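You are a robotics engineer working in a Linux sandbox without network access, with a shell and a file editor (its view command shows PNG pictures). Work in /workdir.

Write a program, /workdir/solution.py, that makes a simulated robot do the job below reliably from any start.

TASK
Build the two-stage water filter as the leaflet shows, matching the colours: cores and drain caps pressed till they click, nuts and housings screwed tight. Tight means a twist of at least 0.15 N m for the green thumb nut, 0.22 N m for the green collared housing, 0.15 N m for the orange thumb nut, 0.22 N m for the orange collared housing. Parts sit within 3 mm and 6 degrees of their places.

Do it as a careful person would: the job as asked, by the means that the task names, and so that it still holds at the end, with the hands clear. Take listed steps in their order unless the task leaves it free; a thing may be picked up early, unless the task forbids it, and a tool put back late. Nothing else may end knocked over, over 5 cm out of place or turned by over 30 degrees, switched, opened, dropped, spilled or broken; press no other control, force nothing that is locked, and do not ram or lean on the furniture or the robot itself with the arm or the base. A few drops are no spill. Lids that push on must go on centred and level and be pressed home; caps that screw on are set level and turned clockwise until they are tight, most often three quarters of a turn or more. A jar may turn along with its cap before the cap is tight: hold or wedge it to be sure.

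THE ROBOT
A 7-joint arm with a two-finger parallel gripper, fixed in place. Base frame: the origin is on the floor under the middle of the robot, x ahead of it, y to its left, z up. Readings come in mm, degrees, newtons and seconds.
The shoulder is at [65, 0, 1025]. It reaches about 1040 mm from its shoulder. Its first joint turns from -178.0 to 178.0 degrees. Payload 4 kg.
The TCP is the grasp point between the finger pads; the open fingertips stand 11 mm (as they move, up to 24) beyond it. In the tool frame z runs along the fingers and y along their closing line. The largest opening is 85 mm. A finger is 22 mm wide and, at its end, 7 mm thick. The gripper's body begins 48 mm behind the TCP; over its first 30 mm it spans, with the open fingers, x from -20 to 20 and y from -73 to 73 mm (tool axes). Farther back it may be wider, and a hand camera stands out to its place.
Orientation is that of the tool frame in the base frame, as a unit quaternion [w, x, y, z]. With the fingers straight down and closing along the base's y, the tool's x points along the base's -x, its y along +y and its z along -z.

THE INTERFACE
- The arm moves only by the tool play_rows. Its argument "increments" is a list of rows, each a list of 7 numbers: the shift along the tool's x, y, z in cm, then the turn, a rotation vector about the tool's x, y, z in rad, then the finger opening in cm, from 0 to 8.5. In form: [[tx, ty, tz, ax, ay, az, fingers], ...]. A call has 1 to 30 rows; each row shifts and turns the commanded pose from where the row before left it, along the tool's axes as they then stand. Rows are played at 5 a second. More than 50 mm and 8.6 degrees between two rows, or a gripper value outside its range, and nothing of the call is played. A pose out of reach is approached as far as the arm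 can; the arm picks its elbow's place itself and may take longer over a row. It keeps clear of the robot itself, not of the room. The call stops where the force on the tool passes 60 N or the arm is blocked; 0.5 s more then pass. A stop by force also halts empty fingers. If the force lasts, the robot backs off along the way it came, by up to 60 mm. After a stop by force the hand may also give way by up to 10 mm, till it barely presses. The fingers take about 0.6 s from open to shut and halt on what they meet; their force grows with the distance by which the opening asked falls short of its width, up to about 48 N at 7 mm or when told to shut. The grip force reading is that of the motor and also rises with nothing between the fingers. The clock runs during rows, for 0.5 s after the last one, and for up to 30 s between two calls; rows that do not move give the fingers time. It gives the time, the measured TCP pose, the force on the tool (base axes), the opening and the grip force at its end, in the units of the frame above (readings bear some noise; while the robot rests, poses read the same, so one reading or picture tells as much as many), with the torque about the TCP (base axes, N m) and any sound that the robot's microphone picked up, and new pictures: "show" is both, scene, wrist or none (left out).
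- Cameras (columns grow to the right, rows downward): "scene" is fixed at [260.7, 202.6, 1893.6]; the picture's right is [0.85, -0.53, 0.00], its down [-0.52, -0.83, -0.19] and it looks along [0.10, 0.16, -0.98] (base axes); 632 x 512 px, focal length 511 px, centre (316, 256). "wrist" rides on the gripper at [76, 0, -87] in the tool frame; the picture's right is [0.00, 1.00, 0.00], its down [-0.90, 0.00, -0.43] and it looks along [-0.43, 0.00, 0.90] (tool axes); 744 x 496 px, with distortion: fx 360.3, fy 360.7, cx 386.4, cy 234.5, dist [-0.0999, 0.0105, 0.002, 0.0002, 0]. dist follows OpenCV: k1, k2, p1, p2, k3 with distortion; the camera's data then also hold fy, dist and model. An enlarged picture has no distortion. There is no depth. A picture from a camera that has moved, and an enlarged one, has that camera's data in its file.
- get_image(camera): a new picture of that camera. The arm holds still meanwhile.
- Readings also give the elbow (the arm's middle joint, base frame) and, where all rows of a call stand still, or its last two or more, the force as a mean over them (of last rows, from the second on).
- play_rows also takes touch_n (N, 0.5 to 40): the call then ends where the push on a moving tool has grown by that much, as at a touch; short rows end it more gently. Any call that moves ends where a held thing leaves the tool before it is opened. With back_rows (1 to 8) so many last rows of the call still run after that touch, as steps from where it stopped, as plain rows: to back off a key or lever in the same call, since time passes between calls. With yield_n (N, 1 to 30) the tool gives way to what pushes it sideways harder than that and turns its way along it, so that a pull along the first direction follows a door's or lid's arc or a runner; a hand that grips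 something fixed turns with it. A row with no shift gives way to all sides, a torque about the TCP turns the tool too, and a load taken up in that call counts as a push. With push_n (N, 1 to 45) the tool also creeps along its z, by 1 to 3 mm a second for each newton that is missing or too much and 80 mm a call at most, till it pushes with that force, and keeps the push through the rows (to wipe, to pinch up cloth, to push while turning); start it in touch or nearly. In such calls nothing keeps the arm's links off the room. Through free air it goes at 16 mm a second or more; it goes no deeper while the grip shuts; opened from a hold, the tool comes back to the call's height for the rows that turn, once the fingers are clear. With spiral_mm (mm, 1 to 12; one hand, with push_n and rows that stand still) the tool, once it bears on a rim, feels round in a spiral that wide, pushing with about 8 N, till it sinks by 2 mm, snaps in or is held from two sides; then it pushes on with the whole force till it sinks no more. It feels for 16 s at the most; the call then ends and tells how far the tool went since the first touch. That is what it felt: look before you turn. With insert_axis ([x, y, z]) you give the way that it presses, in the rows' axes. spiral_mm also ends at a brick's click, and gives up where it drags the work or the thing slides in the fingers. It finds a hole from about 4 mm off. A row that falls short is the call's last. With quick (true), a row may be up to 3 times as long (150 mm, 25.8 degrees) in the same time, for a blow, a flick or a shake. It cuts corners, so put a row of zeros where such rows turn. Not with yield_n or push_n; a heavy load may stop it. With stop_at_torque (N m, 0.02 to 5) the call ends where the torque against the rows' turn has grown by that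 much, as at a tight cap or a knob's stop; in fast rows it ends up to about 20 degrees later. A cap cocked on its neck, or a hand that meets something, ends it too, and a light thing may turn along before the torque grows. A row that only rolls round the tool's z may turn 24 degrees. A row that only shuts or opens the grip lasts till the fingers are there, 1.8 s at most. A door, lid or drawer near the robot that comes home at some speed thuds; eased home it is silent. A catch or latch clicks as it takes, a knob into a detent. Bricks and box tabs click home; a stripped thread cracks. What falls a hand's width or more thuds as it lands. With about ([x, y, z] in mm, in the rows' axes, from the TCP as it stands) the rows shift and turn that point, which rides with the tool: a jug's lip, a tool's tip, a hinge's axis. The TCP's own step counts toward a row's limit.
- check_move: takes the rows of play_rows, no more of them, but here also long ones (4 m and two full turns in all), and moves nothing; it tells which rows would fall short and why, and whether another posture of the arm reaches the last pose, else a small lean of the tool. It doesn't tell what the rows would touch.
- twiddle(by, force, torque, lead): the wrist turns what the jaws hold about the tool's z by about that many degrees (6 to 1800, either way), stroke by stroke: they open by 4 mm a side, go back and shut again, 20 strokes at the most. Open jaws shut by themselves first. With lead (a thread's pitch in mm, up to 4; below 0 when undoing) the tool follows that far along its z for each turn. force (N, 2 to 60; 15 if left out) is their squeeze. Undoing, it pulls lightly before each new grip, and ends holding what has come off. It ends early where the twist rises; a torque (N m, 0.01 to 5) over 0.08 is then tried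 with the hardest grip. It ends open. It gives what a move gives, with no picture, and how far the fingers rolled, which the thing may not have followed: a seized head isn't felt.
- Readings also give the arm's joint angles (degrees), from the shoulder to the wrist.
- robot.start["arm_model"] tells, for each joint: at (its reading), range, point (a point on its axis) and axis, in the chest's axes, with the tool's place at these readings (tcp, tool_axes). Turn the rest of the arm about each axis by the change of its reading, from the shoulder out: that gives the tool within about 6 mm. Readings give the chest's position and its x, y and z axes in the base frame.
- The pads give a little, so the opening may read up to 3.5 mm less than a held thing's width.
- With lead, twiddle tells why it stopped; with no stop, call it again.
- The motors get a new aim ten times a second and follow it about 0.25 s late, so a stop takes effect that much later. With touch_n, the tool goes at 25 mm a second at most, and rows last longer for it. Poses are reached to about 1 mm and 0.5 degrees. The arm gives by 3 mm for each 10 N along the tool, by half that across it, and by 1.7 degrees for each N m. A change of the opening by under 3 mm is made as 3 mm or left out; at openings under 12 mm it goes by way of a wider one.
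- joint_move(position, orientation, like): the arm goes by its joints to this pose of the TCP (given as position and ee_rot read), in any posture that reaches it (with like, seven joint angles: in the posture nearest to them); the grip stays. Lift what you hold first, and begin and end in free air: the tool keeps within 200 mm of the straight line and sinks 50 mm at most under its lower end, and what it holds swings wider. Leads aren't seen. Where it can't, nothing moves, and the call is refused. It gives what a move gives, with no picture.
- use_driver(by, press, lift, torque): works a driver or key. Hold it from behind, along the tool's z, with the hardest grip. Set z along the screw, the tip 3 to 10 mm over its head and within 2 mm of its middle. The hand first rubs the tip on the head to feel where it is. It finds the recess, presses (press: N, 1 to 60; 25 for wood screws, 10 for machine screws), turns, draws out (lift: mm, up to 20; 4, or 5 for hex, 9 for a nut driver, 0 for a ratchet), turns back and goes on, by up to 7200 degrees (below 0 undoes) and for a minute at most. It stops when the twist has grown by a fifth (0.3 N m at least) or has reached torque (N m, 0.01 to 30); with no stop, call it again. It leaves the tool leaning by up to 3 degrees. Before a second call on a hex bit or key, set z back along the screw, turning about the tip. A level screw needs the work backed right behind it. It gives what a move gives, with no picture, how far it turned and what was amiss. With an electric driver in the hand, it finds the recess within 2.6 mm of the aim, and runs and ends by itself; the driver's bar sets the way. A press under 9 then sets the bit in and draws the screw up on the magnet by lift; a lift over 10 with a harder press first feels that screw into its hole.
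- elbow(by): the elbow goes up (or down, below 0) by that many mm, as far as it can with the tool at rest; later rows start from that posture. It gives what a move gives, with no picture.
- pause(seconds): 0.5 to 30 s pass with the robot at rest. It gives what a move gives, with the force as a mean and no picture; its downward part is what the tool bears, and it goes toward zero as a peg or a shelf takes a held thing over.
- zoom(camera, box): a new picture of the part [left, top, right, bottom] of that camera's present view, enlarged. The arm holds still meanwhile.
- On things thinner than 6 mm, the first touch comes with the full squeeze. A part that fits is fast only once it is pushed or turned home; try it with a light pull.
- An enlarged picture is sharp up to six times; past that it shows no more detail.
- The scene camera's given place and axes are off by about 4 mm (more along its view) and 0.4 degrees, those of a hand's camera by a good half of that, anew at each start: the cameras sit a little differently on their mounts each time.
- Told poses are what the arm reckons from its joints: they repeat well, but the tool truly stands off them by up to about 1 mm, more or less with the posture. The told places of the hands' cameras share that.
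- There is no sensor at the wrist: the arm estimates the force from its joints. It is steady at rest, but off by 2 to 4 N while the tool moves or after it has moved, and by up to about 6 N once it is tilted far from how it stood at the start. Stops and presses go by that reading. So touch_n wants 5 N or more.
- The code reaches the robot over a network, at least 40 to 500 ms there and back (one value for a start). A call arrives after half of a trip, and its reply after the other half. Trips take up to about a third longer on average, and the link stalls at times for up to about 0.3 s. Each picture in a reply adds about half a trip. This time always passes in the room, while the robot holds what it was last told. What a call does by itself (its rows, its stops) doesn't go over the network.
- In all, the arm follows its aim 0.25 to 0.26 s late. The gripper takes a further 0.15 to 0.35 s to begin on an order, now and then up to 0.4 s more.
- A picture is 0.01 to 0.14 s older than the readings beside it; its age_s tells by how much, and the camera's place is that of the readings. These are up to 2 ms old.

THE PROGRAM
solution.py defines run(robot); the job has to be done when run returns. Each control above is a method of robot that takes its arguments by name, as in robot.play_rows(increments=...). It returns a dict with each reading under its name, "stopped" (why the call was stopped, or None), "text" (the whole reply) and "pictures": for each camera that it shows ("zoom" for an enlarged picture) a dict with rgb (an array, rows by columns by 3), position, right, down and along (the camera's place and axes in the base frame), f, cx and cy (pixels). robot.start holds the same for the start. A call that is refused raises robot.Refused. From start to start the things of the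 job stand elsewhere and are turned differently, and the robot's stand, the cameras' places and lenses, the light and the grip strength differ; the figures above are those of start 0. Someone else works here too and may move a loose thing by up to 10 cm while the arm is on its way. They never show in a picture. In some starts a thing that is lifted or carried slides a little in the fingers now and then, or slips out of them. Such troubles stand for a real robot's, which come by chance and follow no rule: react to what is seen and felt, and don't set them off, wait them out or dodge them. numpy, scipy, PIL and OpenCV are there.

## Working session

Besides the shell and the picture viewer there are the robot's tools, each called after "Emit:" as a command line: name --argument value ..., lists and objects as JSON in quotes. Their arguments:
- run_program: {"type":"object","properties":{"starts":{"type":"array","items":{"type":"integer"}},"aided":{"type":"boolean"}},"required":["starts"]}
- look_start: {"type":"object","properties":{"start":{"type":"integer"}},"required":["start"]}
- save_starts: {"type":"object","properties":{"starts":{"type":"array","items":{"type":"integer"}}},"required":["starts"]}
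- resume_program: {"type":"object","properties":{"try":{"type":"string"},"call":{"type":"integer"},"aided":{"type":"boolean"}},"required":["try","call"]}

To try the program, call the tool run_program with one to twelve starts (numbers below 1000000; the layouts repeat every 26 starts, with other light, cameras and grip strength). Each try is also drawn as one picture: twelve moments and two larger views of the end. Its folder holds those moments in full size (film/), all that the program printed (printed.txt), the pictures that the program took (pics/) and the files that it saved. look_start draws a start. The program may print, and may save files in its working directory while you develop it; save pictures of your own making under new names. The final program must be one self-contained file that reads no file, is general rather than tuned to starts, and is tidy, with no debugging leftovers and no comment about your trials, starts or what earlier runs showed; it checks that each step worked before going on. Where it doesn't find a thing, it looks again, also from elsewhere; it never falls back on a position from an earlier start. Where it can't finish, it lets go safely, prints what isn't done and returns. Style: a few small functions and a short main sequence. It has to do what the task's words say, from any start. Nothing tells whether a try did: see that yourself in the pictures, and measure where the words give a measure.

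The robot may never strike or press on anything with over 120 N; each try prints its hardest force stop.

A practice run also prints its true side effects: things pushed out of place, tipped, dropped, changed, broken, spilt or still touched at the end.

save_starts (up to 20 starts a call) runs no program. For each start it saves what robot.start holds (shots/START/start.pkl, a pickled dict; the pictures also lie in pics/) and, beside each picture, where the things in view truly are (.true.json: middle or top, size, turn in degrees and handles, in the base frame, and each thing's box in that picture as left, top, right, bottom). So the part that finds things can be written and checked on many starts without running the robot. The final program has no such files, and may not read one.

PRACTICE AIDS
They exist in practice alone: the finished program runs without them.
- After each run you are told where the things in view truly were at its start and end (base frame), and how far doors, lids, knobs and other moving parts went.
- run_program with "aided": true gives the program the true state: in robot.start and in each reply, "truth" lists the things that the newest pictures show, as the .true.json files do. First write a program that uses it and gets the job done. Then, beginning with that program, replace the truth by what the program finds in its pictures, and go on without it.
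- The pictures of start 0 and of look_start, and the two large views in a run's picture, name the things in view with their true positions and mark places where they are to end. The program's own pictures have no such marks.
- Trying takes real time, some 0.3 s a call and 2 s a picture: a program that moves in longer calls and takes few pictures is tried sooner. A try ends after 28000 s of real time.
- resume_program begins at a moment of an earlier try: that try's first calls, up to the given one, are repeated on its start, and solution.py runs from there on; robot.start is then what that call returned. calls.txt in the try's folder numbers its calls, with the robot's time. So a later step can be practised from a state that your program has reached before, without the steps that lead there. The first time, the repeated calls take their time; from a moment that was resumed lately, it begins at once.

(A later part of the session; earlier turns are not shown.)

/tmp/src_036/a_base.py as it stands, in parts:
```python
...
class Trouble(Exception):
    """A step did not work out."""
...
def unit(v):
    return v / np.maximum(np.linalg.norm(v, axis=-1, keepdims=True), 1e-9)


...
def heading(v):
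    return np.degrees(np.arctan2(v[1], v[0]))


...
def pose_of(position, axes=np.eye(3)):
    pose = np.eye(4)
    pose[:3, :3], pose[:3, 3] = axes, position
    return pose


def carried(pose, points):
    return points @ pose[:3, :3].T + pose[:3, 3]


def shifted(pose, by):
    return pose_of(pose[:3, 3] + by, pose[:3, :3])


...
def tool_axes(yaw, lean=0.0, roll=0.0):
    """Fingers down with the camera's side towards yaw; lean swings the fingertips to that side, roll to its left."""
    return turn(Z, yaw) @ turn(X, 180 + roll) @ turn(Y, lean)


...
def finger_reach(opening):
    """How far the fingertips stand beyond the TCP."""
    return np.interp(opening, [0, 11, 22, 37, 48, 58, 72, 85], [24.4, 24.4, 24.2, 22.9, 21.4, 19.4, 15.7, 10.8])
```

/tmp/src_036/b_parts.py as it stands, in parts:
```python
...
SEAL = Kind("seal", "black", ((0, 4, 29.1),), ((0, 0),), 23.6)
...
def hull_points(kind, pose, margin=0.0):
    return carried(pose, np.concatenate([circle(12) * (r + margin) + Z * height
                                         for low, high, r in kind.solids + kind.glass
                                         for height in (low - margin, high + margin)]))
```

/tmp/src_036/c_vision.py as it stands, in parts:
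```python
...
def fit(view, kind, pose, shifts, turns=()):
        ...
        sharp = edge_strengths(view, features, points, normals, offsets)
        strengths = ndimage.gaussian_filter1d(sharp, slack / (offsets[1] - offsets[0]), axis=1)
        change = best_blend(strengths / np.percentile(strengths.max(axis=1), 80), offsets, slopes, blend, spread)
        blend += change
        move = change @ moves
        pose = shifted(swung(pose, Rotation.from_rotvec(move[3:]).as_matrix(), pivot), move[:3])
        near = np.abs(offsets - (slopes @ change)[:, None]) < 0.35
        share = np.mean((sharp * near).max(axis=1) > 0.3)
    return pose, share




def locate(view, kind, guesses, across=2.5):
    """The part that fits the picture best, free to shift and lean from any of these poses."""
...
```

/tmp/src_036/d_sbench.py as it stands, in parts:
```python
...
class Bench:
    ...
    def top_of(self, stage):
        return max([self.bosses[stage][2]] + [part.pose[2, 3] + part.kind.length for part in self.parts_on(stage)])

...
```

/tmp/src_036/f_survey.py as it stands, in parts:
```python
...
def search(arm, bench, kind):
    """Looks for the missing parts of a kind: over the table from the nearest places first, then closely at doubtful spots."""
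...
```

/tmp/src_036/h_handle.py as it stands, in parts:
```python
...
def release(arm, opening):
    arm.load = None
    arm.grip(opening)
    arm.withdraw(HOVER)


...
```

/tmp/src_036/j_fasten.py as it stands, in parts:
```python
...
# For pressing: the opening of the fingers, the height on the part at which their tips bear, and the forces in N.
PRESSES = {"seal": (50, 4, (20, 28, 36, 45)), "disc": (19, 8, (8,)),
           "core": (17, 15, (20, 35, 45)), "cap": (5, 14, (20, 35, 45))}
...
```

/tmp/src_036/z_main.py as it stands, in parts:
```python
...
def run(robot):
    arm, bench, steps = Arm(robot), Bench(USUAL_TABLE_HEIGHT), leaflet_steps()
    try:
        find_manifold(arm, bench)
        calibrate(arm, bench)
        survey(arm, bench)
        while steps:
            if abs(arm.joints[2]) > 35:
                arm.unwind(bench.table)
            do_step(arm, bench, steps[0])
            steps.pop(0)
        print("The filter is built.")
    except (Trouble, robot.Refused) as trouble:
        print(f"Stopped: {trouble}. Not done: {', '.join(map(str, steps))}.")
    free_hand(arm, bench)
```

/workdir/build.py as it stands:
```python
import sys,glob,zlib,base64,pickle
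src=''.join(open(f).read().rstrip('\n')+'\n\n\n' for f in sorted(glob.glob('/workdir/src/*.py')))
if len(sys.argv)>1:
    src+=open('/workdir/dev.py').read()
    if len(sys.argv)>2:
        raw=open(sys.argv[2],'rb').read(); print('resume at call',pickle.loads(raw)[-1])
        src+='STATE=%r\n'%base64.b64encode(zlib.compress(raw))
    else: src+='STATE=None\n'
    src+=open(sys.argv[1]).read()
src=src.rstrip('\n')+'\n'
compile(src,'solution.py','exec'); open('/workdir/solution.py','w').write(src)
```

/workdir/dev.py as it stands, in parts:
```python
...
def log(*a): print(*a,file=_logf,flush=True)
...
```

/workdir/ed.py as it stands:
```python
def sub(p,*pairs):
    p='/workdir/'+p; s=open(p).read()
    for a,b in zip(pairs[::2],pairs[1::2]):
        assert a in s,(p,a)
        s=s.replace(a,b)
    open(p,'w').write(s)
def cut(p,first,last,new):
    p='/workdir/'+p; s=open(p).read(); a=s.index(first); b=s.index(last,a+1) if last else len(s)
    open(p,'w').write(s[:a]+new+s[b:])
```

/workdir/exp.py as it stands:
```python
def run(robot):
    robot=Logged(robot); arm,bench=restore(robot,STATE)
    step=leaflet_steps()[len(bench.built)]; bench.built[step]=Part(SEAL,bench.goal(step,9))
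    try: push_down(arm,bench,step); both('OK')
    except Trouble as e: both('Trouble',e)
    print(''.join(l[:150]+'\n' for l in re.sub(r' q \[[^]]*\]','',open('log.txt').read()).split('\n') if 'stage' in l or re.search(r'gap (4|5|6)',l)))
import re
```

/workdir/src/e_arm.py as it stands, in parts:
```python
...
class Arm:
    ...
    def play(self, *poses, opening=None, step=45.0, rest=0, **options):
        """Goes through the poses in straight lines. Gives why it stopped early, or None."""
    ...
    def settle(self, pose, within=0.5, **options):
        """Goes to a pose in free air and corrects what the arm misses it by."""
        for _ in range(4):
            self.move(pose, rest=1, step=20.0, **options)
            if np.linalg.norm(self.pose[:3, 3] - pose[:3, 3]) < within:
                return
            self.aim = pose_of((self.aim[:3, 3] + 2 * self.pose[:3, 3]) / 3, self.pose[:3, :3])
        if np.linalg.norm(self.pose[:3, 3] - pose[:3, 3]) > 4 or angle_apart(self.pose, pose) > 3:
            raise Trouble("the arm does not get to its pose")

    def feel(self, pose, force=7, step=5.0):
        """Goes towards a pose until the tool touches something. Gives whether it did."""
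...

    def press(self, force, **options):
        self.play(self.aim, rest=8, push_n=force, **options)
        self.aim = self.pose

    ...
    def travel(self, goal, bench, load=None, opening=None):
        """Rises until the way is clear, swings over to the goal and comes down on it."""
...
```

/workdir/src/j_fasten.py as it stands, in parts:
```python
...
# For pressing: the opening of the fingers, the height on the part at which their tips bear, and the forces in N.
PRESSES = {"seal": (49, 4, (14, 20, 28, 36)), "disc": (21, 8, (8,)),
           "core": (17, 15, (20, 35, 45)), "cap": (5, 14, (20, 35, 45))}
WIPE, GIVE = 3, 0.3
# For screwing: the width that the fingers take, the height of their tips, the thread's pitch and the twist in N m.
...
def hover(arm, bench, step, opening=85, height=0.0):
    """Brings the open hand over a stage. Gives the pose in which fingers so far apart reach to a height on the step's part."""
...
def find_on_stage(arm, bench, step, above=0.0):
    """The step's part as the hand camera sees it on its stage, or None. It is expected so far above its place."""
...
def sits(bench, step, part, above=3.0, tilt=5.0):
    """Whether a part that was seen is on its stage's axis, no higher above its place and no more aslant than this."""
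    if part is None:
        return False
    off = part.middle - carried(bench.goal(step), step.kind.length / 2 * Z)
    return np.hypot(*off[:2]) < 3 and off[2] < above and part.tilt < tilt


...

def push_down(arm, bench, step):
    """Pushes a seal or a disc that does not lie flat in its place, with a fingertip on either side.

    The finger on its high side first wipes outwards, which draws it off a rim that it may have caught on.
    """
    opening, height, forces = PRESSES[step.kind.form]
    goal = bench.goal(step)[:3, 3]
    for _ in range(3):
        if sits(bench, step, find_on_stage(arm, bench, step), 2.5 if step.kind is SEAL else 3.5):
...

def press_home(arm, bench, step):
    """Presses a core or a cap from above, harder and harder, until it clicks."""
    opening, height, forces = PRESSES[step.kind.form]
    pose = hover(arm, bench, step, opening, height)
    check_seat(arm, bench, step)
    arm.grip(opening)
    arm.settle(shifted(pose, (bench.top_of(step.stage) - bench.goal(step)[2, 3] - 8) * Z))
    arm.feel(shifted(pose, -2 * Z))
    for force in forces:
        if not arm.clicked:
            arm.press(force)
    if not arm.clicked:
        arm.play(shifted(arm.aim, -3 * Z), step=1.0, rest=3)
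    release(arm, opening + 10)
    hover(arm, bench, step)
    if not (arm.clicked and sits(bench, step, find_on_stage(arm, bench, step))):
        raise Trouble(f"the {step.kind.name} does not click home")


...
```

```bash
cd /workdir && python3 - <<'EOF'
from ed import *
cut('src/j_fasten.py','def push_down(','def press_home(','''def bear_down(arm, pose, opening, forces, wipe=0 * X):
    """Sets the fingertips on a part and presses, harder and harder, until the hand has sunk to a pose or slides aside."""
    arm.settle(pose_of([*pose[:2, 3], arm.pose[2, 3]], pose[:3, :3]), opening=opening)
    arm.feel(pose, step=3)
    for count, force in enumerate(forces):
        arm.press(force, wipe * (count == 0))
        off = arm.pose[:3, 3] - pose[:3, 3]
        if off[2] < 0.3 or np.linalg.norm(off[:2] - wipe[:2]) > 3.5:
            break


def push_down(arm, bench, step):
    """Pushes a seal or a disc that does not lie flat in its place, with a fingertip on its high and on its low side.

    A seal's high side is first wiped off the rim of the boss and pressed flush with its top.
    """
    opening, height, forces = PRESSES[step.kind.form]
    goal = bench.goal(step)[:3, 3]
    for _ in range(3):
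        if sits(bench, step, find_on_stage(arm, bench, step), 2.5 if step.kind is SEAL else 3.5):
            return
        pose = hover(arm, bench, step, opening, height)
        part = find_on_stage(arm, bench, step, step.loose)
        if not sits(bench, step, part, 50, 25):
            raise Trouble(f"the {step.kind.name} is not in its seat")
        high, ahead = unit((goal - carried(part.pose, 20 * Z)) * [1, 1, 0]), heading(goal - arm.shoulder)
        pose = pose_of(pose[:3, 3], tool_axes(ahead + (heading(high) - ahead) % 180 - 90))
        above = shifted(pose, (bench.top_of(step.stage) - goal[2] + 6) * Z)
        arm.travel(above, bench, opening=opening)
        if step.kind is SEAL and hull_points(SEAL, part.pose)[:, 2].max() > bench.bosses[step.stage][2] + 1.5:
            flush = pose_of(bench.bosses[step.stage] + (finger_reach(FLUSH_OPENING) + 0.5) * Z, pose[:3, :3])
            bear_down(arm, flush, FLUSH_OPENING, (12, 22, 32), 3 * high)
            arm.play(above, rest=1)
        bear_down(arm, pose, opening, forces)
        release(arm, 75)
    if not sits(bench, step, find_on_stage(arm, bench, step)):
        raise Trouble(f"the {step.kind.name} does not go down")


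''')
sub('src/j_fasten.py','WIPE, GIVE = 3, 0.3','FLUSH_OPENING = 36','(14, 20, 28, 36)','(20, 28, 36, 45)','"disc": (21,','"disc": (19,')
sub('src/e_arm.py','''    def press(self, force, **options):
        self.play(self.aim, rest=8, push_n=force, **options)
''','''    def press(self, force, wipe=0 * X, **options):
        """Pushes along the tool with a force, wiping so far over what it bears on."""
        self.play(shifted(self.aim, wipe), step=0.6, rest=8, push_n=force, **options)
''')
sub('exp.py',"re.search(r'gap (4|5|6)',l)","re.search(r'push_n|touch_n',l)","l[:150]","l[:125]")
EOF
python3 build.py exp.py runs/036_start26/state_00.pkl
```

```text
resume at call 28
```

Emit:
resume_program --try "036_start26" --call 107

```text
start 26: the program ran to its end; ended at 244 s after 33 calls; force stops 0; side effects: none; picture: runs/040_start26/film.png
truly, at the start (base frame, mm): housing seal middle [605.0, 243.0, 760.0], turned -39.0 degrees; white felt pad middle [243.0, 544.0, 745.0], turned 120.0 degrees; black carbon disc middle [223.0, 736.0, 745.0], turned -144.0 degrees; white felt pad middle [219.0, 644.0, 745.0], turned 17.0 degrees; black carbon disc middle [186.0, 502.0, 745.0], turned 137.0 degrees; white felt pad middle [255.0, 398.0, 745.0], turned -39.0 degrees; housing seal middle [677.0, 185.0, 760.0], turned -39.0 degrees; yellow strainer disc middle [70.0, 609.0, 744.0], turned -139.0 degrees; blue softener ring middle [88.0, 697.0, 746.0], turned 117.0 degrees; blue softener ring middle [319.0, 726.0, 746.0], turned -118.0 degrees; blue softener ring middle [390.0, 567.0, 746.0], turned -130.0 degrees; yellow strainer disc middle [427.0, 620.0, 744.0], turned -119.0 degrees; green core tube middle [338.0, 336.0, 752.0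], turned 160.0 degrees; green thumb nut middle [471.0, 536.0, 745.0], turned -48.0 degrees; green collared housing middle [787.0, 122.0, 768.0], turned -3.0 degrees; red drain cap middle [768.0, 353.0, 747.0], turned -109.0 degrees
truly, at the end (base frame, mm): housing seal middle [606.0, 240.0, 760.0], turned -45.0 degrees; white felt pad middle [243.0, 544.0, 745.0], turned 120.0 degrees; black carbon disc middle [223.0, 736.0, 745.0], turned -144.0 degrees; white felt pad middle [219.0, 644.0, 745.0], turned 17.0 degrees; black carbon disc middle [186.0, 502.0, 745.0], turned 137.0 degrees; white felt pad middle [255.0, 398.0, 745.0], turned -39.0 degrees; housing seal middle [448.0, 451.0, 786.0], turned -39.0 degrees; yellow strainer disc middle [70.0, 609.0, 744.0], turned -139.0 degrees; blue softener ring middle [88.0, 697.0, 746.0], turned 117.0 degrees; blue softener ring middle [319.0, 726.0, 746.0], turned -118.0 degrees; blue softener ring middle [390.0, 567.0, 746.0], turned -130.0 degrees; yellow strainer disc middle [427.0, 620.0, 744.0], turned -119.0 degrees; green core tube middle [338.0, 336.0, 752.0], turned 160.0 degrees; green thumb nut middle [471.0, 536.0, 745.0], turned -48.0 degrees; green collared housing middle [787.0, 122.0, 768.0], turned -3.0 degrees; red drain cap middle [768.0, 353.0, 747.0], turned -109.0 degrees
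OK
   stage [ 0.3 -0.3  9.2] tilt 17.3 0.99
   stage [ 0.2 -0.1  9.5] tilt 17.0 0.99
    36 play 3 {'touch_n': 7} t 203.1 [447.5, 451.8, 826.6] F [0.4, -3.0, 4.1] gap 36.5 0.2  
    37 play 14 {'push_n': 12} t 206.5 [443.9, 457.3, 823.3] F [-3.5, -0.6, 11.7] gap 37.7 1.7  
    42 play 6 {'touch_n': 7} t 211.8 [447.0, 452.1, 823.5] F [0.6, -1.9, 0.5] gap 49.2 0.0 stopped in row 4: TOUCH 
    43 play 9 {'push_n': 20} t 214.1 [448.8, 451.7, 818.2] F [-2.0, -8.7, 19.5] gap 52.1 9.2  
    44 play 9 {'push_n': 28} t 217.1 [449.6, 450.9, 816.9] F [-4.5, -12.1, 28.7] gap 52.3 21.6  
    45 play 9 {'push_n': 36} t 219.5 [449.7, 450.8, 816.8] F [-5.9, -14.9, 35.8] gap 52.8 23.0  
    46 play 9 {'push_n': 45} t 221.8 [450.0, 450.4, 816.4] F [-8.4, -18.1, 44.8] gap 53.5 26.6  
   stage [ 0.6 -0.4  7.2] tilt 1.9 1.00
   stage [ 0.9 -0.5  7.5] tilt 2.1 1.00
    57 play 8 {'touch_n': 7} t 237.5 [447.3, 452.2, 814.9] F [0.7, -1.7, -0.6] gap 49.2 0.4 stopped in row 8: TOUCH 
    58 play 9 {'push_n': 20} t 239.9 [447.6, 453.2, 808.7] F [-4.2, -6.3, 20.0] gap 50.4 4.9  
   stage [ 0.7 -0.3  1.1] tilt 1.0 0.98
```

```bash
cd /workdir && python3 - <<'EOF'
from ed import *
sub('src/j_fasten.py','''        if off[2] < 0.3 or np.linalg.norm(off[:2] - wipe[:2]) > 3.5:''','''        if off[2] < 0.3 or np.linalg.norm(off[:2] - wipe[:2]) > 3.5 or arm.squeeze > 16:''',
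'''until the hand has sunk to a pose or slides aside."""''','''until the hand has sunk to a pose.

    It gives up where the hand slides aside or the fingers jam.
    """''','''    for _ in range(3):
        if sits(bench''','''    for _ in range(4):
        if sits(bench''')
EOF
python3 build.py exp.py runs/036_start31/state_00.pkl; grep -n "push_n': 45" runs/036_start31/log.txt | cut -c1-60;  grep -A2 "push_n': 45" runs/036_start31/log.txt | cut -c1-90
```

```text
resume at call 53
96:    89 play 9 {'push_n': 45} t 200.6 [483.1, 303.0, 821.8
115:    104 play 9 {'push_n': 45} t 227.1 [482.3, 302.3, 821
131:    116 play 9 {'push_n': 45} t 250.2 [483.9, 303.0, 821
    89 play 9 {'push_n': 45} t 200.6 [483.1, 303.0, 821.8] F [-8.4, -8.8, 45.1] gap 50.9 1
    90 play 2  t 203.4 [483.4, 303.6, 823.4] F [0.6, 0.4, 1.3] gap 75.6 0.0 q [ 12  50 -41
    91 play 4  t 204.8 [483.7, 303.3, 870.2] F [0.1, 0.4, 1.8] gap 75.6 0.0 q [ 12  46 -43
--
    104 play 9 {'push_n': 45} t 227.1 [482.3, 302.3, 821.6] F [-11.4, -10.5, 45.1] gap 50.
    105 play 2  t 229.6 [483.1, 303.5, 823.6] F [1.9, 0.1, 1.4] gap 75.2 0.0 q [ 13  50 -4
    106 play 4  t 231.0 [484.1, 302.9, 869.4] F [1.5, 0.9, 1.4] gap 75.2 0.1 q [ 12  46 -4
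--
    116 play 9 {'push_n': 45} t 250.2 [483.9, 303.0, 821.9] F [-9.0, -8.6, 44.7] gap 50.5 
    117 play 2  t 252.5 [484.1, 303.5, 823.2] F [-0.1, -0.6, 0.6] gap 75.6 0.1 q [ 14  50 
    118 play 4  t 254.0 [483.7, 302.4, 869.0] F [0.3, -1.1, 2.7] gap 75.6 0.1 q [ 13  46 -
```

Emit:
resume_program --try "036_start31" --call 79

```text
start 31: the program ran to its end; ended at 205 s after 17 calls; force stops 0; side effects: none; picture: runs/041_start31/film.png
truly, at the start (base frame, mm): housing seal middle [457.0, 93.0, 760.0], turned -92.0 degrees; white felt pad middle [364.0, 484.0, 745.0], turned -54.0 degrees; black carbon disc middle [622.0, 635.0, 745.0], turned -25.0 degrees; white felt pad middle [599.0, 559.0, 745.0], turned -35.0 degrees; black carbon disc middle [425.0, 580.0, 745.0], turned -83.0 degrees; white felt pad middle [602.0, 251.0, 745.0], turned 176.0 degrees; housing seal middle [454.0, 1.0, 760.0], turned -92.0 degrees; yellow strainer disc middle [498.0, 595.0, 744.0], turned 88.0 degrees; blue softener ring middle [637.0, 370.0, 746.0], turned -172.0 degrees; blue softener ring middle [332.0, 377.0, 746.0], turned 5.0 degrees; blue softener ring middle [443.0, 503.0, 746.0], turned -87.0 degrees; yellow strainer disc middle [526.0, 446.0, 744.0], turned -7.0 degrees; green core tube middle [673.0, 17.0, 752.0], turned 93.0 degrees; green thumb nut middle [337.0, 85.0, 745.0], turned 163.0 degrees; green collared housing middle [390.0, -120.0, 768.0], turned -118.0 degrees; red drain cap middle [603.0, 470.0, 747.0], turned 78.0 degrees
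truly, at the end (base frame, mm): housing seal middle [457.0, 94.0, 760.0], turned -91.0 degrees; white felt pad middle [364.0, 484.0, 745.0], turned -54.0 degrees; black carbon disc middle [622.0, 635.0, 745.0], turned -25.0 degrees; white felt pad middle [599.0, 559.0, 745.0], turned -35.0 degrees; black carbon disc middle [425.0, 580.0, 745.0], turned -83.0 degrees; white felt pad middle [602.0, 251.0, 745.0], turned 176.0 degrees; housing seal middle [485.0, 304.0, 786.0], turned -90.0 degrees; yellow strainer disc middle [498.0, 595.0, 744.0], turned 88.0 degrees; blue softener ring middle [637.0, 370.0, 746.0], turned -172.0 degrees; blue softener ring middle [332.0, 377.0, 746.0], turned 5.0 degrees; blue softener ring middle [443.0, 503.0, 746.0], turned -87.0 degrees; yellow strainer disc middle [526.0, 446.0, 744.0], turned -7.0 degrees; green core tube middle [673.0, 17.0, 752.0], turned 93.0 degrees; green thumb nut middle [337.0, 85.0, 745.0], turned 163.0 degrees; red drain cap middle [603.0, 470.0, 747.0], turned 78.0 degrees; orange core tube middle [364.0, 267.0, 752.0], turned -32.0 degrees
OK
   stage [ 0.4  1.1 12.9] tilt 6.3 1.00
   stage [ 0.8  0.9 13.5] tilt 5.1 1.00
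    59 play 3 {'touch_n': 7} t 187.9 [484.6, 302.7, 825.6] F [3.5, 0.6, 6.1] gap 36.5 0.6  
    60 play 13 {'push_n': 12} t 191.2 [483.7, 302.2, 822.3] F [3.1, 1.4, 11.1] gap 36.9 1.5  
    66 play 6 {'touch_n': 7} t 198.8 [483.4, 302.6, 820.3] F [1.1, 0.0, 1.7] gap 49.0 0.0 stopped in row 5: TOUCH 
    67 play 9 {'push_n': 20} t 201.3 [484.4, 303.1, 808.5] F [-4.1, -1.4, 19.5] gap 50.9 4.7  
   stage [0.2 1.  0.6] tilt 0.5 1.00
```

```bash
cd /workdir && cat src/c_wfind.py src/d_reach.py src/f_survey.py
```

```text
# ---------------------------------------------------------------- finding parts

class Chart:
    """A view redrawn as a map of the table round a point, with a mask for each colour."""
    CELLS = 800

    def __init__(self, view, focus):
        self.view, self.level = view, focus[2]
        self.cell = 2.4 * np.linalg.norm(focus - view.eye) / self.CELLS
        self.corner = focus[:2] - self.cell * self.CELLS / 2
        grid = self.points(np.dstack(np.meshgrid(np.arange(self.CELLS), np.arange(self.CELLS))))
        self.framed = view.frames(grid)
        rgb = sample(view.rgb, view.project(grid)).astype(np.float32)
        layers = _, saturation, value = hsv_layers(rgb)
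        self.masks = {colour: hue_mask(layers, colour) * self.framed for colour in HUES}
        red, _, blue = cv2.split(np.log(cv2.GaussianBlur(rgb, (0, 0), 1.2) + 4))
        pale = self.framed & (saturation < 0.3) & (value > 50)
        warmth = red - blue - (np.percentile((red - blue)[pale], 20) if pale.any() else 0)
        lighter, darker = (cv2.morphologyEx(np.log(value + 4), way, self.square(44))
                           for way in (cv2.MORPH_TOPHAT, cv2.MORPH_BLACKHAT))
        plain = ramp(warmth, 0.05, 0.06) * ramp(-saturation, -0.42, 0.1) * self.framed
        self.masks["white"] = plain * ramp(lighter, 0.2, 0.12)
        self.masks["black"] = plain * ramp(darker, 0.38, 0.2)
        self.masks["paper"] = pale * ramp(warmth, 0.12, 0.04) * (value > np.median(value[self.framed]))
        self.masks["wood"] = self.framed * ramp(warmth, 0.5, 0.1)

    def square(self, side):
        return np.ones((int(side / self.cell) | 1,) * 2, np.uint8)

    def points(self, cells):
        flat = self.corner + np.asarray(cells) * self.cell
        return np.concatenate([flat, np.full_like(flat[..., :1], self.level)], axis=-1)

    def cells(self, points):
        """Where points show on the map."""
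        eye = self.view.eye
        flat = eye[:2] + (points[..., :2] - eye[:2]) * (eye[2] - self.level) / np.maximum(eye[2] - points[..., 2:], 1)
        return (flat - self.corner) / self.cell

    def behind(self, cell, z):
        """The point at height z that shows in a cell."""
        eye = self.view.eye
        return eye + (self.points(cell) - eye) * (eye[2] - z) / (eye[2] - self.level)

    def silhouette(self, kind, pose):
        """The coloured area of a part as a small image, and the cell of that image's corner."""
        spokes = circle(20)
        cells = self.cells(hull_points(kind, pose, 5))
        corner = np.floor(cells.min(axis=0)).astype(int)
        image = np.zeros(np.ceil(cells.max(axis=0) - corner).astype(int)[::-1] + 1, np.uint8)

        def area(radius, *heights):
            outline = self.cells(carried(pose, np.concatenate([spokes * radius + Z * h for h in heights]))) - corner
            return cv2.fillConvexPoly(0 * image, cv2.convexHull((outline * 16).astype(np.int32)), 1, shift=4) > 0

        eye = carried(np.linalg.inv(pose), self.view.eye)[2]
        for body in sorted(kind.solids + kind.glass, key=lambda body: -max(body[0] - eye, eye - body[1])):
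            low, high, radius = body
            image[area(radius - self.cell / 2, low, high)] = body not in kind.glass
            if kind.bore and low == 0:
                image[area(kind.bore, low) & area(kind.bore, high)] = 0
        return image, corner

    def cover(self, kind, pose, widened=0):
        """Which cells a part colours."""
        image, corner = self.silhouette(kind, pose)
        return window(cv2.dilate(image, self.square(widened)), -corner, self.framed.shape)


def window(image, corner, shape):
    return cv2.warpAffine(image, np.array([[1.0, 0, -corner[0]], [0, 1, -corner[1]]]), tuple(map(int, shape[::-1])))


def best_match(chart, mask, box, kind, pose):
    """Slides a part's silhouette over a box of the mask: how well it fits where it fits best, and the pose there."""
    image, corner = chart.silhouette(kind, pose)
    halo = cv2.dilate(image, chart.square(9)) - image
    weights = (image / image.sum() - halo / halo.sum()).astype(np.float32)
    first = box[:2] - np.rint(ndimage.center_of_mass(image)[::-1]).astype(int)
    scores = cv2.matchTemplate(window(mask, first, box[:1:-1] + image.shape), weights, cv2.TM_CCORR)
    _, score, _, place = cv2.minMaxLoc(scores)
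    origin = chart.behind(chart.cells(pose[:3, 3]) + first + place - corner, pose[2, 3])
    return score, image.sum(), pose_of(origin, pose[:3, :3])


def refit(view, part, spread=2.0):
    """Lays a part that rests on a level top onto its edges; the score is the share of them that show."""
    turns = [2 * spread * Z] if part.tilt > 45 else []
    return Part(part.kind, *fit(view, part.kind, part.pose, [spread * X, spread * Y], turns))


def explain_patch(chart, mask, patch, box, guesses, level):
    """Yields the parts whose silhouettes, one after the other, fit a patch of a mask best."""
    centre = box[:2] + box[2:] / 2
    while patch.sum() * chart.cell ** 2 > 180:
        options = [(kind, centred(kind, chart.behind(centre, level + rest[1]), level, rest, towards))
                   for kind, rest in guesses for towards in (range(0, 360, 10) if rest[0] else [0])]
        for keep in (10, 1):
            matches = [(*best_match(chart, mask, box, kind, pose), kind) for kind, pose in options]
            matches.sort(key=lambda match: -match[0] * min(1, match[1] / patch.sum()) ** 0.2)
            options = [(kind, pose) for _, _, pose, kind in matches[:keep]]
        score, _, pose, kind = matches[0]
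        if score < 0.52:
            return
        mask, patch = (image * (1 - chart.cover(kind, pose, 7)) for image in (mask, patch))
        yield Part(kind, pose, score)


def right_way_round(chart, part):
    """Only its nipple tells on which side of its collar a housing's glass lies, if the collar is seen edge on."""
    if not part.kind.glass or angle_between(chart.view.eye - part.middle, part.pose[:3, 2]) > 112:
        return True
    nipple = carried(part.pose, (part.kind.length - 3) * Z) + np.concatenate([2 * circle(6), 6 * circle(10)])
    return sample(chart.masks[part.kind.colour], chart.cells(nipple)).max() > 0.4


def guess_parts(chart, guesses, level, allowed):
    """Yields what looks like a part, out of guesses (kind, rest), in the allowed places of a level top."""
    for colour in dict.fromkeys(kind.colour for kind, _ in guesses):
        mask, alike = chart.masks[colour], [guess for guess in guesses if guess[0].colour == colour]
        _, labels, boxes, _ = cv2.connectedComponentsWithStats(cv2.dilate((mask > 0.5).astype(np.uint8), chart.square(5)))
        for label, (*box, area) in enumerate(boxes):
            if not label or area * chart.cell ** 2 < 250 or max(box[2:]) * chart.cell > 400:
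                continue
            patch = mask * (labels == label)
            if allowed(chart.points(np.argwhere(patch > 0.5)[::12, ::-1])).sum() * 12 * chart.cell ** 2 < 150:
                continue
            for guess in explain_patch(chart, mask, patch, np.array(box), alike, level):
                if allowed(guess.middle[None])[0] and chart.view.shows(hull_points(guess.kind, guess.pose)).mean() > 0.9:
                    yield guess


def find_parts(chart, guesses, level, allowed=lambda points: np.ones(len(points), bool)):
    """The guessed parts whose edges the picture bears out. They are wiped off the chart."""
    found = []
    for guess in guess_parts(chart, guesses, level, allowed):
        part = refit(chart.view, guess)
        if part.score > 0.75 and part.score + guess.score > 1.54 and right_way_round(chart, part) \
                and not any(map(part.overlaps, found)):
            found.append(part)
            chart.masks[part.kind.colour] *= 1 - chart.cover(part.kind, part.pose, 7)
    return found
# ---------------------------------------------------------------- reach and room

UPPER_ARM, FOREARM, WRIST = 420.8, 314.3, 309.5


def wrist_of(pose):
    return pose[:3, 3] - WRIST * pose[:3, 2]


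def joints_for(shoulder, pose):
    """The joint angles for a tool pose, with the elbow up."""
    wrist = wrist_of(pose) - shoulder
    bend = np.arccos(np.clip((wrist @ wrist - UPPER_ARM ** 2 - FOREARM ** 2) / (2 * UPPER_ARM * FOREARM), -1, 1))
    pitch = angle_between(wrist, Z) - np.degrees(np.arctan2(FOREARM * np.sin(bend), UPPER_ARM + FOREARM * np.cos(bend)))
    hand = (turn(Z, heading(wrist)) @ turn(Y, pitch + np.degrees(bend))).T @ pose[:3, :3] @ turn(Z, 180)
    return np.array([heading(wrist), pitch, 0, np.degrees(bend), -heading(hand[:, 2]),
                     angle_between(hand[:, 2], Z), heading(hand[2] * [-1, -1, 1])])


def in_reach(shoulder, pose, slack=0):
    """Whether the arm takes this pose well away from its limits and from a straight wrist."""
    _, _, _, bend, twist, nod, roll = joints_for(shoulder, pose)
    return 24 - slack < bend < 132 + slack and abs(twist) < 125 + slack and 18 - slack < nod < 106 + slack \
        and abs(roll) < 158 + slack


def box_points(x, y, z, spacing):
    grids = [np.linspace(low, high, int(np.ceil((high - low) / spacing)) + 1) for low, high in (x, y, z)]
    points = np.stack(np.meshgrid(*grids), axis=-1).reshape(-1, 3)
    return points[np.isin(points[:, 0], x) | np.isin(points[:, 1], y) | np.isin(points[:, 2], z)]


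@functools.lru_cache(64)
def hand_points(opening):
    """Points on the outside of the hand, in the tool frame."""
    tip, half = finger_reach(opening), opening / 2
    finger = np.concatenate([box_points((-wide, wide), (half, half + thick), (tip - back, tip - back), 8)
                             for back, wide, thick in ((0, 11, 7.5), (10, 11, 13), (22, 12, 16), (36, 14, 22),
                                                       (50, 20, 36))])
    return np.concatenate([
        finger, finger * [1, -1, 1], box_points((-20, 20), (-73, 73), (-80, -48), 21),
        box_points((66, 98), (-15, 15), (-118, -84), 17), box_points((38, 80), (-45, 45), (-180, -125), 30),
        box_points((-57, -30), (-25, 25), (-120, -75), 27),
        *(circle(14) * (38 if back < 130 else 47) - back * Z for back in range(75, 360, 28))])


def block(middle, along, half_length, half_width, top, rounding=0.0):
    """An obstacle that stands on the table: a box with rounded corners."""
    return [*middle[:2], along, half_length - rounding, half_width - rounding, rounding, top]


def part_blocks(kind, pose):
    flat, steep = np.hypot(*pose[:2, 2]), abs(pose[2, 2])
    return [block(middle, heading(pose[:3, 2]), half * flat + r * steep, r, middle[2] + half * steep + r * flat, r * steep)
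            for low, high, r in kind.solids + kind.glass
            for half, middle in [((high - low) / 2, carried(pose, Z * (low + high) / 2))]]


def distances(points, blocks):
    """How far each point is from the nearest block; negative inside one."""
    x, y, along, half_length, half_width, rounding, top = np.array(blocks, float).T
    dx, dy = points[..., :1] - x, points[..., 1:2] - y
    cos, sin = np.cos(np.radians(along)), np.sin(np.radians(along))
    u, v = np.abs(dx * cos + dy * sin) - half_length, np.abs(dy * cos - dx * sin) - half_width
    beside = np.hypot(np.maximum(u, 0), np.maximum(v, 0)) + np.minimum(np.maximum(u, v), 0) - rounding
    above = points[..., 2:] - top
    return (np.hypot(np.maximum(beside, 0), np.maximum(above, 0)) + np.minimum(np.maximum(beside, above), 0)).min(axis=-1)


def sweep(shoulder, start, goal, detour=False):
    """Poses from start to goal along which the wrist swings round the shoulder and never rolls past its stop.

    The detour leads higher up, at an easy reach and with the fingers pointing down.
    """
    def numbers(pose):
        wrist, (yaw, lean, roll) = wrist_of(pose) - shoulder, yaw_lean_roll(pose)
        return np.array([heading(wrist), np.hypot(*wrist[:2]), pose[2, 3], wrap(yaw - heading(wrist)), lean, roll])

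    def pose_at(azimuth, radius, z, yaw, lean, roll):
        axes = tool_axes(azimuth + yaw, lean, roll)
        return pose_of([*(shoulder + radius * turn(Z, azimuth)[:, 0] + WRIST * axes[:, 2])[:2], z], axes)

    def eased(azimuth, radius, z, yaw, lean, roll):
        return np.array([azimuth, np.clip(radius, 400, 560), z + 80, yaw, 0, 0])

    first, last = numbers(start), numbers(goal)
    stops = [first, eased(*first), eased(*last), last] if detour else [first, last]
    poses = [start]
    for a, b in zip(stops, stops[1:]):
        count = int(np.linalg.norm((b - a) / [3.6, 42, 42, 7.5, 6, 6])) + 1
        poses += [pose_at(*(a + (b - a) * k / count)) for k in range(1, count + 1)]
    return poses[:-1] + [goal]


# ---------------------------------------------------------------- looking round

USUAL_TABLE_HEIGHT = 740
OUTLOOKS = [(470, 0), (470, -24), (470, 24), (470, 48), (350, 30), (350, 0), (350, -30), (470, -48),
            (600, -35), (600, -12), (600, 12), (600, 35), (400, 65), (400, -65)]


def outlook(arm, table, towards, radius, swing):
    """A pose from which the hand camera looks straight down on a good part of the table."""
    azimuth = heading(towards - arm.shoulder) + swing
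    return pose_of([*(arm.shoulder + radius * turn(Z, azimuth)[:, 0])[:2], table + 350], tool_axes(azimuth, 28))


def chart_below(arm, table):
    view = arm.look()
    return Chart(view, view.on_level(view.centre, table + 5)[0])


def find_manifold(arm, bench):
    scene = View(arm.robot.start["pictures"]["scene"])
    towards = scene.on_level(scene.centre, bench.table)[0]
    arm.move(shifted(arm.aim, Z * max(0, bench.table + 350 - arm.aim[2, 3])), opening=85, rest=1)
    for place in OUTLOOKS:
        arm.repose(outlook(arm, bench.table, towards, *place))
        if bench.find_bosses(chart_below(arm, bench.table)):
            return
    raise Trouble("the manifold is not in sight")


def sight_bosses(arm, bench):
    """Sees the bosses from several sides: for each sight the stage, the camera's told pose and the boss in its frame."""
    sights = []
    for yaw, height, aside in ((0, 260, 0), (100, 170, 45), (100, 70, -25), (0, 70, 0), (-100, 70, -25), (-100, 170, 45),
                               (0, 150, -80), (0, 150, 80)):
        axes = tool_axes(heading(bench.middle - arm.shoulder) + yaw)
        arm.travel(pose_of(bench.middle + height * Z + aside * axes[:, 1 if yaw == 0 else 0], axes), bench)
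        poses = {stage: pose_of(top - BOSS[stage].length * Z) for stage, top in bench.bosses.items()}
        view = arm.look_at(np.concatenate([hull_points(BOSS[stage], poses[stage], 10) for stage in STAGES]))
        for stage in STAGES:
            pose, share = fit(view, BOSS[stage], poses[stage], [4 * X, 4 * Y, 4 * Z])
            if share > 0.7:
                sights.append((stage, view.told, carried(np.linalg.inv(view.told) @ pose, BOSS[stage].length * Z)))
    if len(sights) < 10:
        raise Trouble("the bosses cannot be measured")
    return sights


def touch_boss(arm, bench):
    """The height of the bosses' tops, by touch."""
    over = pose_of(bench.bosses["green"] + finger_reach(15) * Z, tool_axes(heading(bench.middle - arm.shoulder)))
    arm.travel(shifted(over, 25 * Z), bench, opening=15)
    if not arm.feel(shifted(over, -20 * Z), step=2):
        raise Trouble("the boss cannot be felt")
    top = arm.pose[2, 3] - finger_reach(arm.gap)
    arm.rise(40)
    return top


def calibrate(arm, bench):
    """Finds how the hand camera sits on its mount, and with that where the bosses truly are."""
    sights, top = sight_bosses(arm, bench), touch_boss(arm, bench)

    def unpack(x):
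        return (pose_of(x[:3], Rotation.from_rotvec(np.radians(x[3:6])).as_matrix()),
                {stage: np.array([*place, top]) for stage, place in zip(STAGES, x[6:10].reshape(2, 2))}, x[10])

    def misses(x):
        mount, bosses, scale = unpack(x)
        errors = [(carried(np.linalg.inv(told @ mount), bosses[stage]) - scale * seen, unit(seen))
                  for stage, told, seen in sights]
        return np.concatenate([0.06 * x[:3], 0.5 * x[3:6], *(error - 0.88 * ray * (error @ ray) for error, ray in errors)])

    guess = [0] * 6 + [value for stage in STAGES for value in bench.bosses[stage][:2]] + [1]
    arm.mount, bench.bosses, _ = unpack(optimize.least_squares(misses, guess, loss="soft_l1", f_scale=0.5).x)
    bench.table = top - bench.BOSS_HEIGHT


def survey(arm, bench):
    """Looks over the table from one place after another until the leaflet, the stand and all parts are found."""
    charts = []
    for place in OUTLOOKS:
        arm.travel(outlook(arm, bench.table, bench.middle, *place), bench, opening=85)
        charts.append(chart_below(arm, bench.table))
        if len(charts) == 3:
            bench.find_leaflet(charts)
        for chart in charts if len(charts) == 3 else charts[3:][-1:]:
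            bench.observe(chart)
        if bench.stand and all(len(bench.known(kind)) >= bench.needs(kind) for kind in LOOSE):
            return


def locate_stray(arm, bench, guess, eye):
    """Fits a part in any position and at any height, where it was guessed as seen from the eye."""
    kind, ray = guess.kind, (eye - guess.middle) / (eye - guess.middle)[2]
    middles = [guess.middle + ray * height for height in range(0, bench.BOSS_HEIGHT, 8)]
    view = arm.look_at(np.concatenate([hull_points(kind, shifted(guess.pose, middle - guess.middle), 10)
                                       for middle in middles]))
    tilts = (guess.tilt - 15, guess.tilt + 15) if kind.length > 2 * kind.radius else (0, 25, 55, 85)
    part = locate(view, kind, [pose for middle in middles for pose in
                               (shifted(guess.pose, middle - guess.middle), *aslant(kind, middle, *tilts))])
    return part if part.score > 0.8 and (part.tilt > 45 or has_colour(view, part)) else None


def search(arm, bench, kind):
    """Looks for the missing parts of a kind: over the table from the nearest places first, then closely at doubtful spots."""
    here, suspects = arm.pose[:3, 3], []
    poses = [outlook(arm, bench.table, bench.middle, *place) for place in OUTLOOKS]
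    for pose in sorted(poses, key=lambda pose: np.linalg.norm(pose[:3, 3] + 60 * unit(pose[:3, 3] * [1, 1, 0]) - here)):
        arm.travel(pose, bench, opening=85)
        chart = chart_below(arm, bench.table)
        bench.observe(chart, [kind])
        if len(bench.known(kind)) >= bench.needs(kind):
            return
        suspects += [(guess, chart.view.eye) for guess in bench.suspects(chart, kind)]
    for guess, eye in sorted(suspects, key=lambda suspect: -suspect[0].score)[:8]:
        over = pose_of(guess.middle + 140 * Z, tool_axes(heading(guess.middle - arm.shoulder)))
        if in_reach(arm.shoulder, over):
            arm.travel(over, bench)
            part = locate_stray(arm, bench, guess, eye)
            if part and not any(map(part.overlaps, bench.loose + list(bench.built.values()))):
                bench.loose.append(part)
                return
    raise Trouble(f"the missing {kind.name} is nowhere to be seen")
```

```bash
cd /workdir && python3 - <<'EOF'
from ed import *
sub('src/c_vision.py','return pose, share\n\n\n\n\ndef','return pose, share\n\n\ndef')
sub('src/z_main.py','''        print(f"Stopped: {trouble}. Not done: {', '.join(map(str, steps))}.")''','''        print(f"Stopped: {trouble}. Not done:", *steps, sep="\\n  ")''')
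EOF
cat > exp.py <<'EOF'
_ds=do_step
def do_step(arm,bench,step):
    if step.kind is not SEAL: raise SystemExit
    _ds(arm,bench,step)
_r2=run
def run(robot):
    try: _r2(robot)
    except SystemExit: pass
EOF
python3 build.py exp.py
cat > seals.py <<'EOF'
import sys,re,glob
for r in sorted(glob.glob('runs/'+sys.argv[1]+'*')):
    L=open(r+'/log.txt').read().split('\n')
    out=[];on=False
    for l in L:
        if l.startswith('## step 2'): break
        if l.startswith(' ! '): out.append(l)
        if l.startswith(' > tip_seal'): out.append('T')
        if l.startswith(' > drop_seal'): out.append('\n   drop'); on=1
        if on==1 and ' loc ' in l: out.append('hand '+re.search(r'tilt (\S+)',l)[1]); on=2
        if l.startswith('   stage'):
            m=re.search(r'(\S+) *\] tilt (\S+)',l); out.append('| '+(m[1]+'/'+m[2] if m else 'None'))
        if 'push_n' in l: out.append('P'+re.search(r"push_n': (\d+)",l)[1]+':'+re.search(r'([\d.]+)\] F',l)[1]+'g'+re.search(r'gap [\d.]+ (\d+)',l)[1])
    print(r,' '.join(out)[:1100])
EOF
```

```text
(no output)
```

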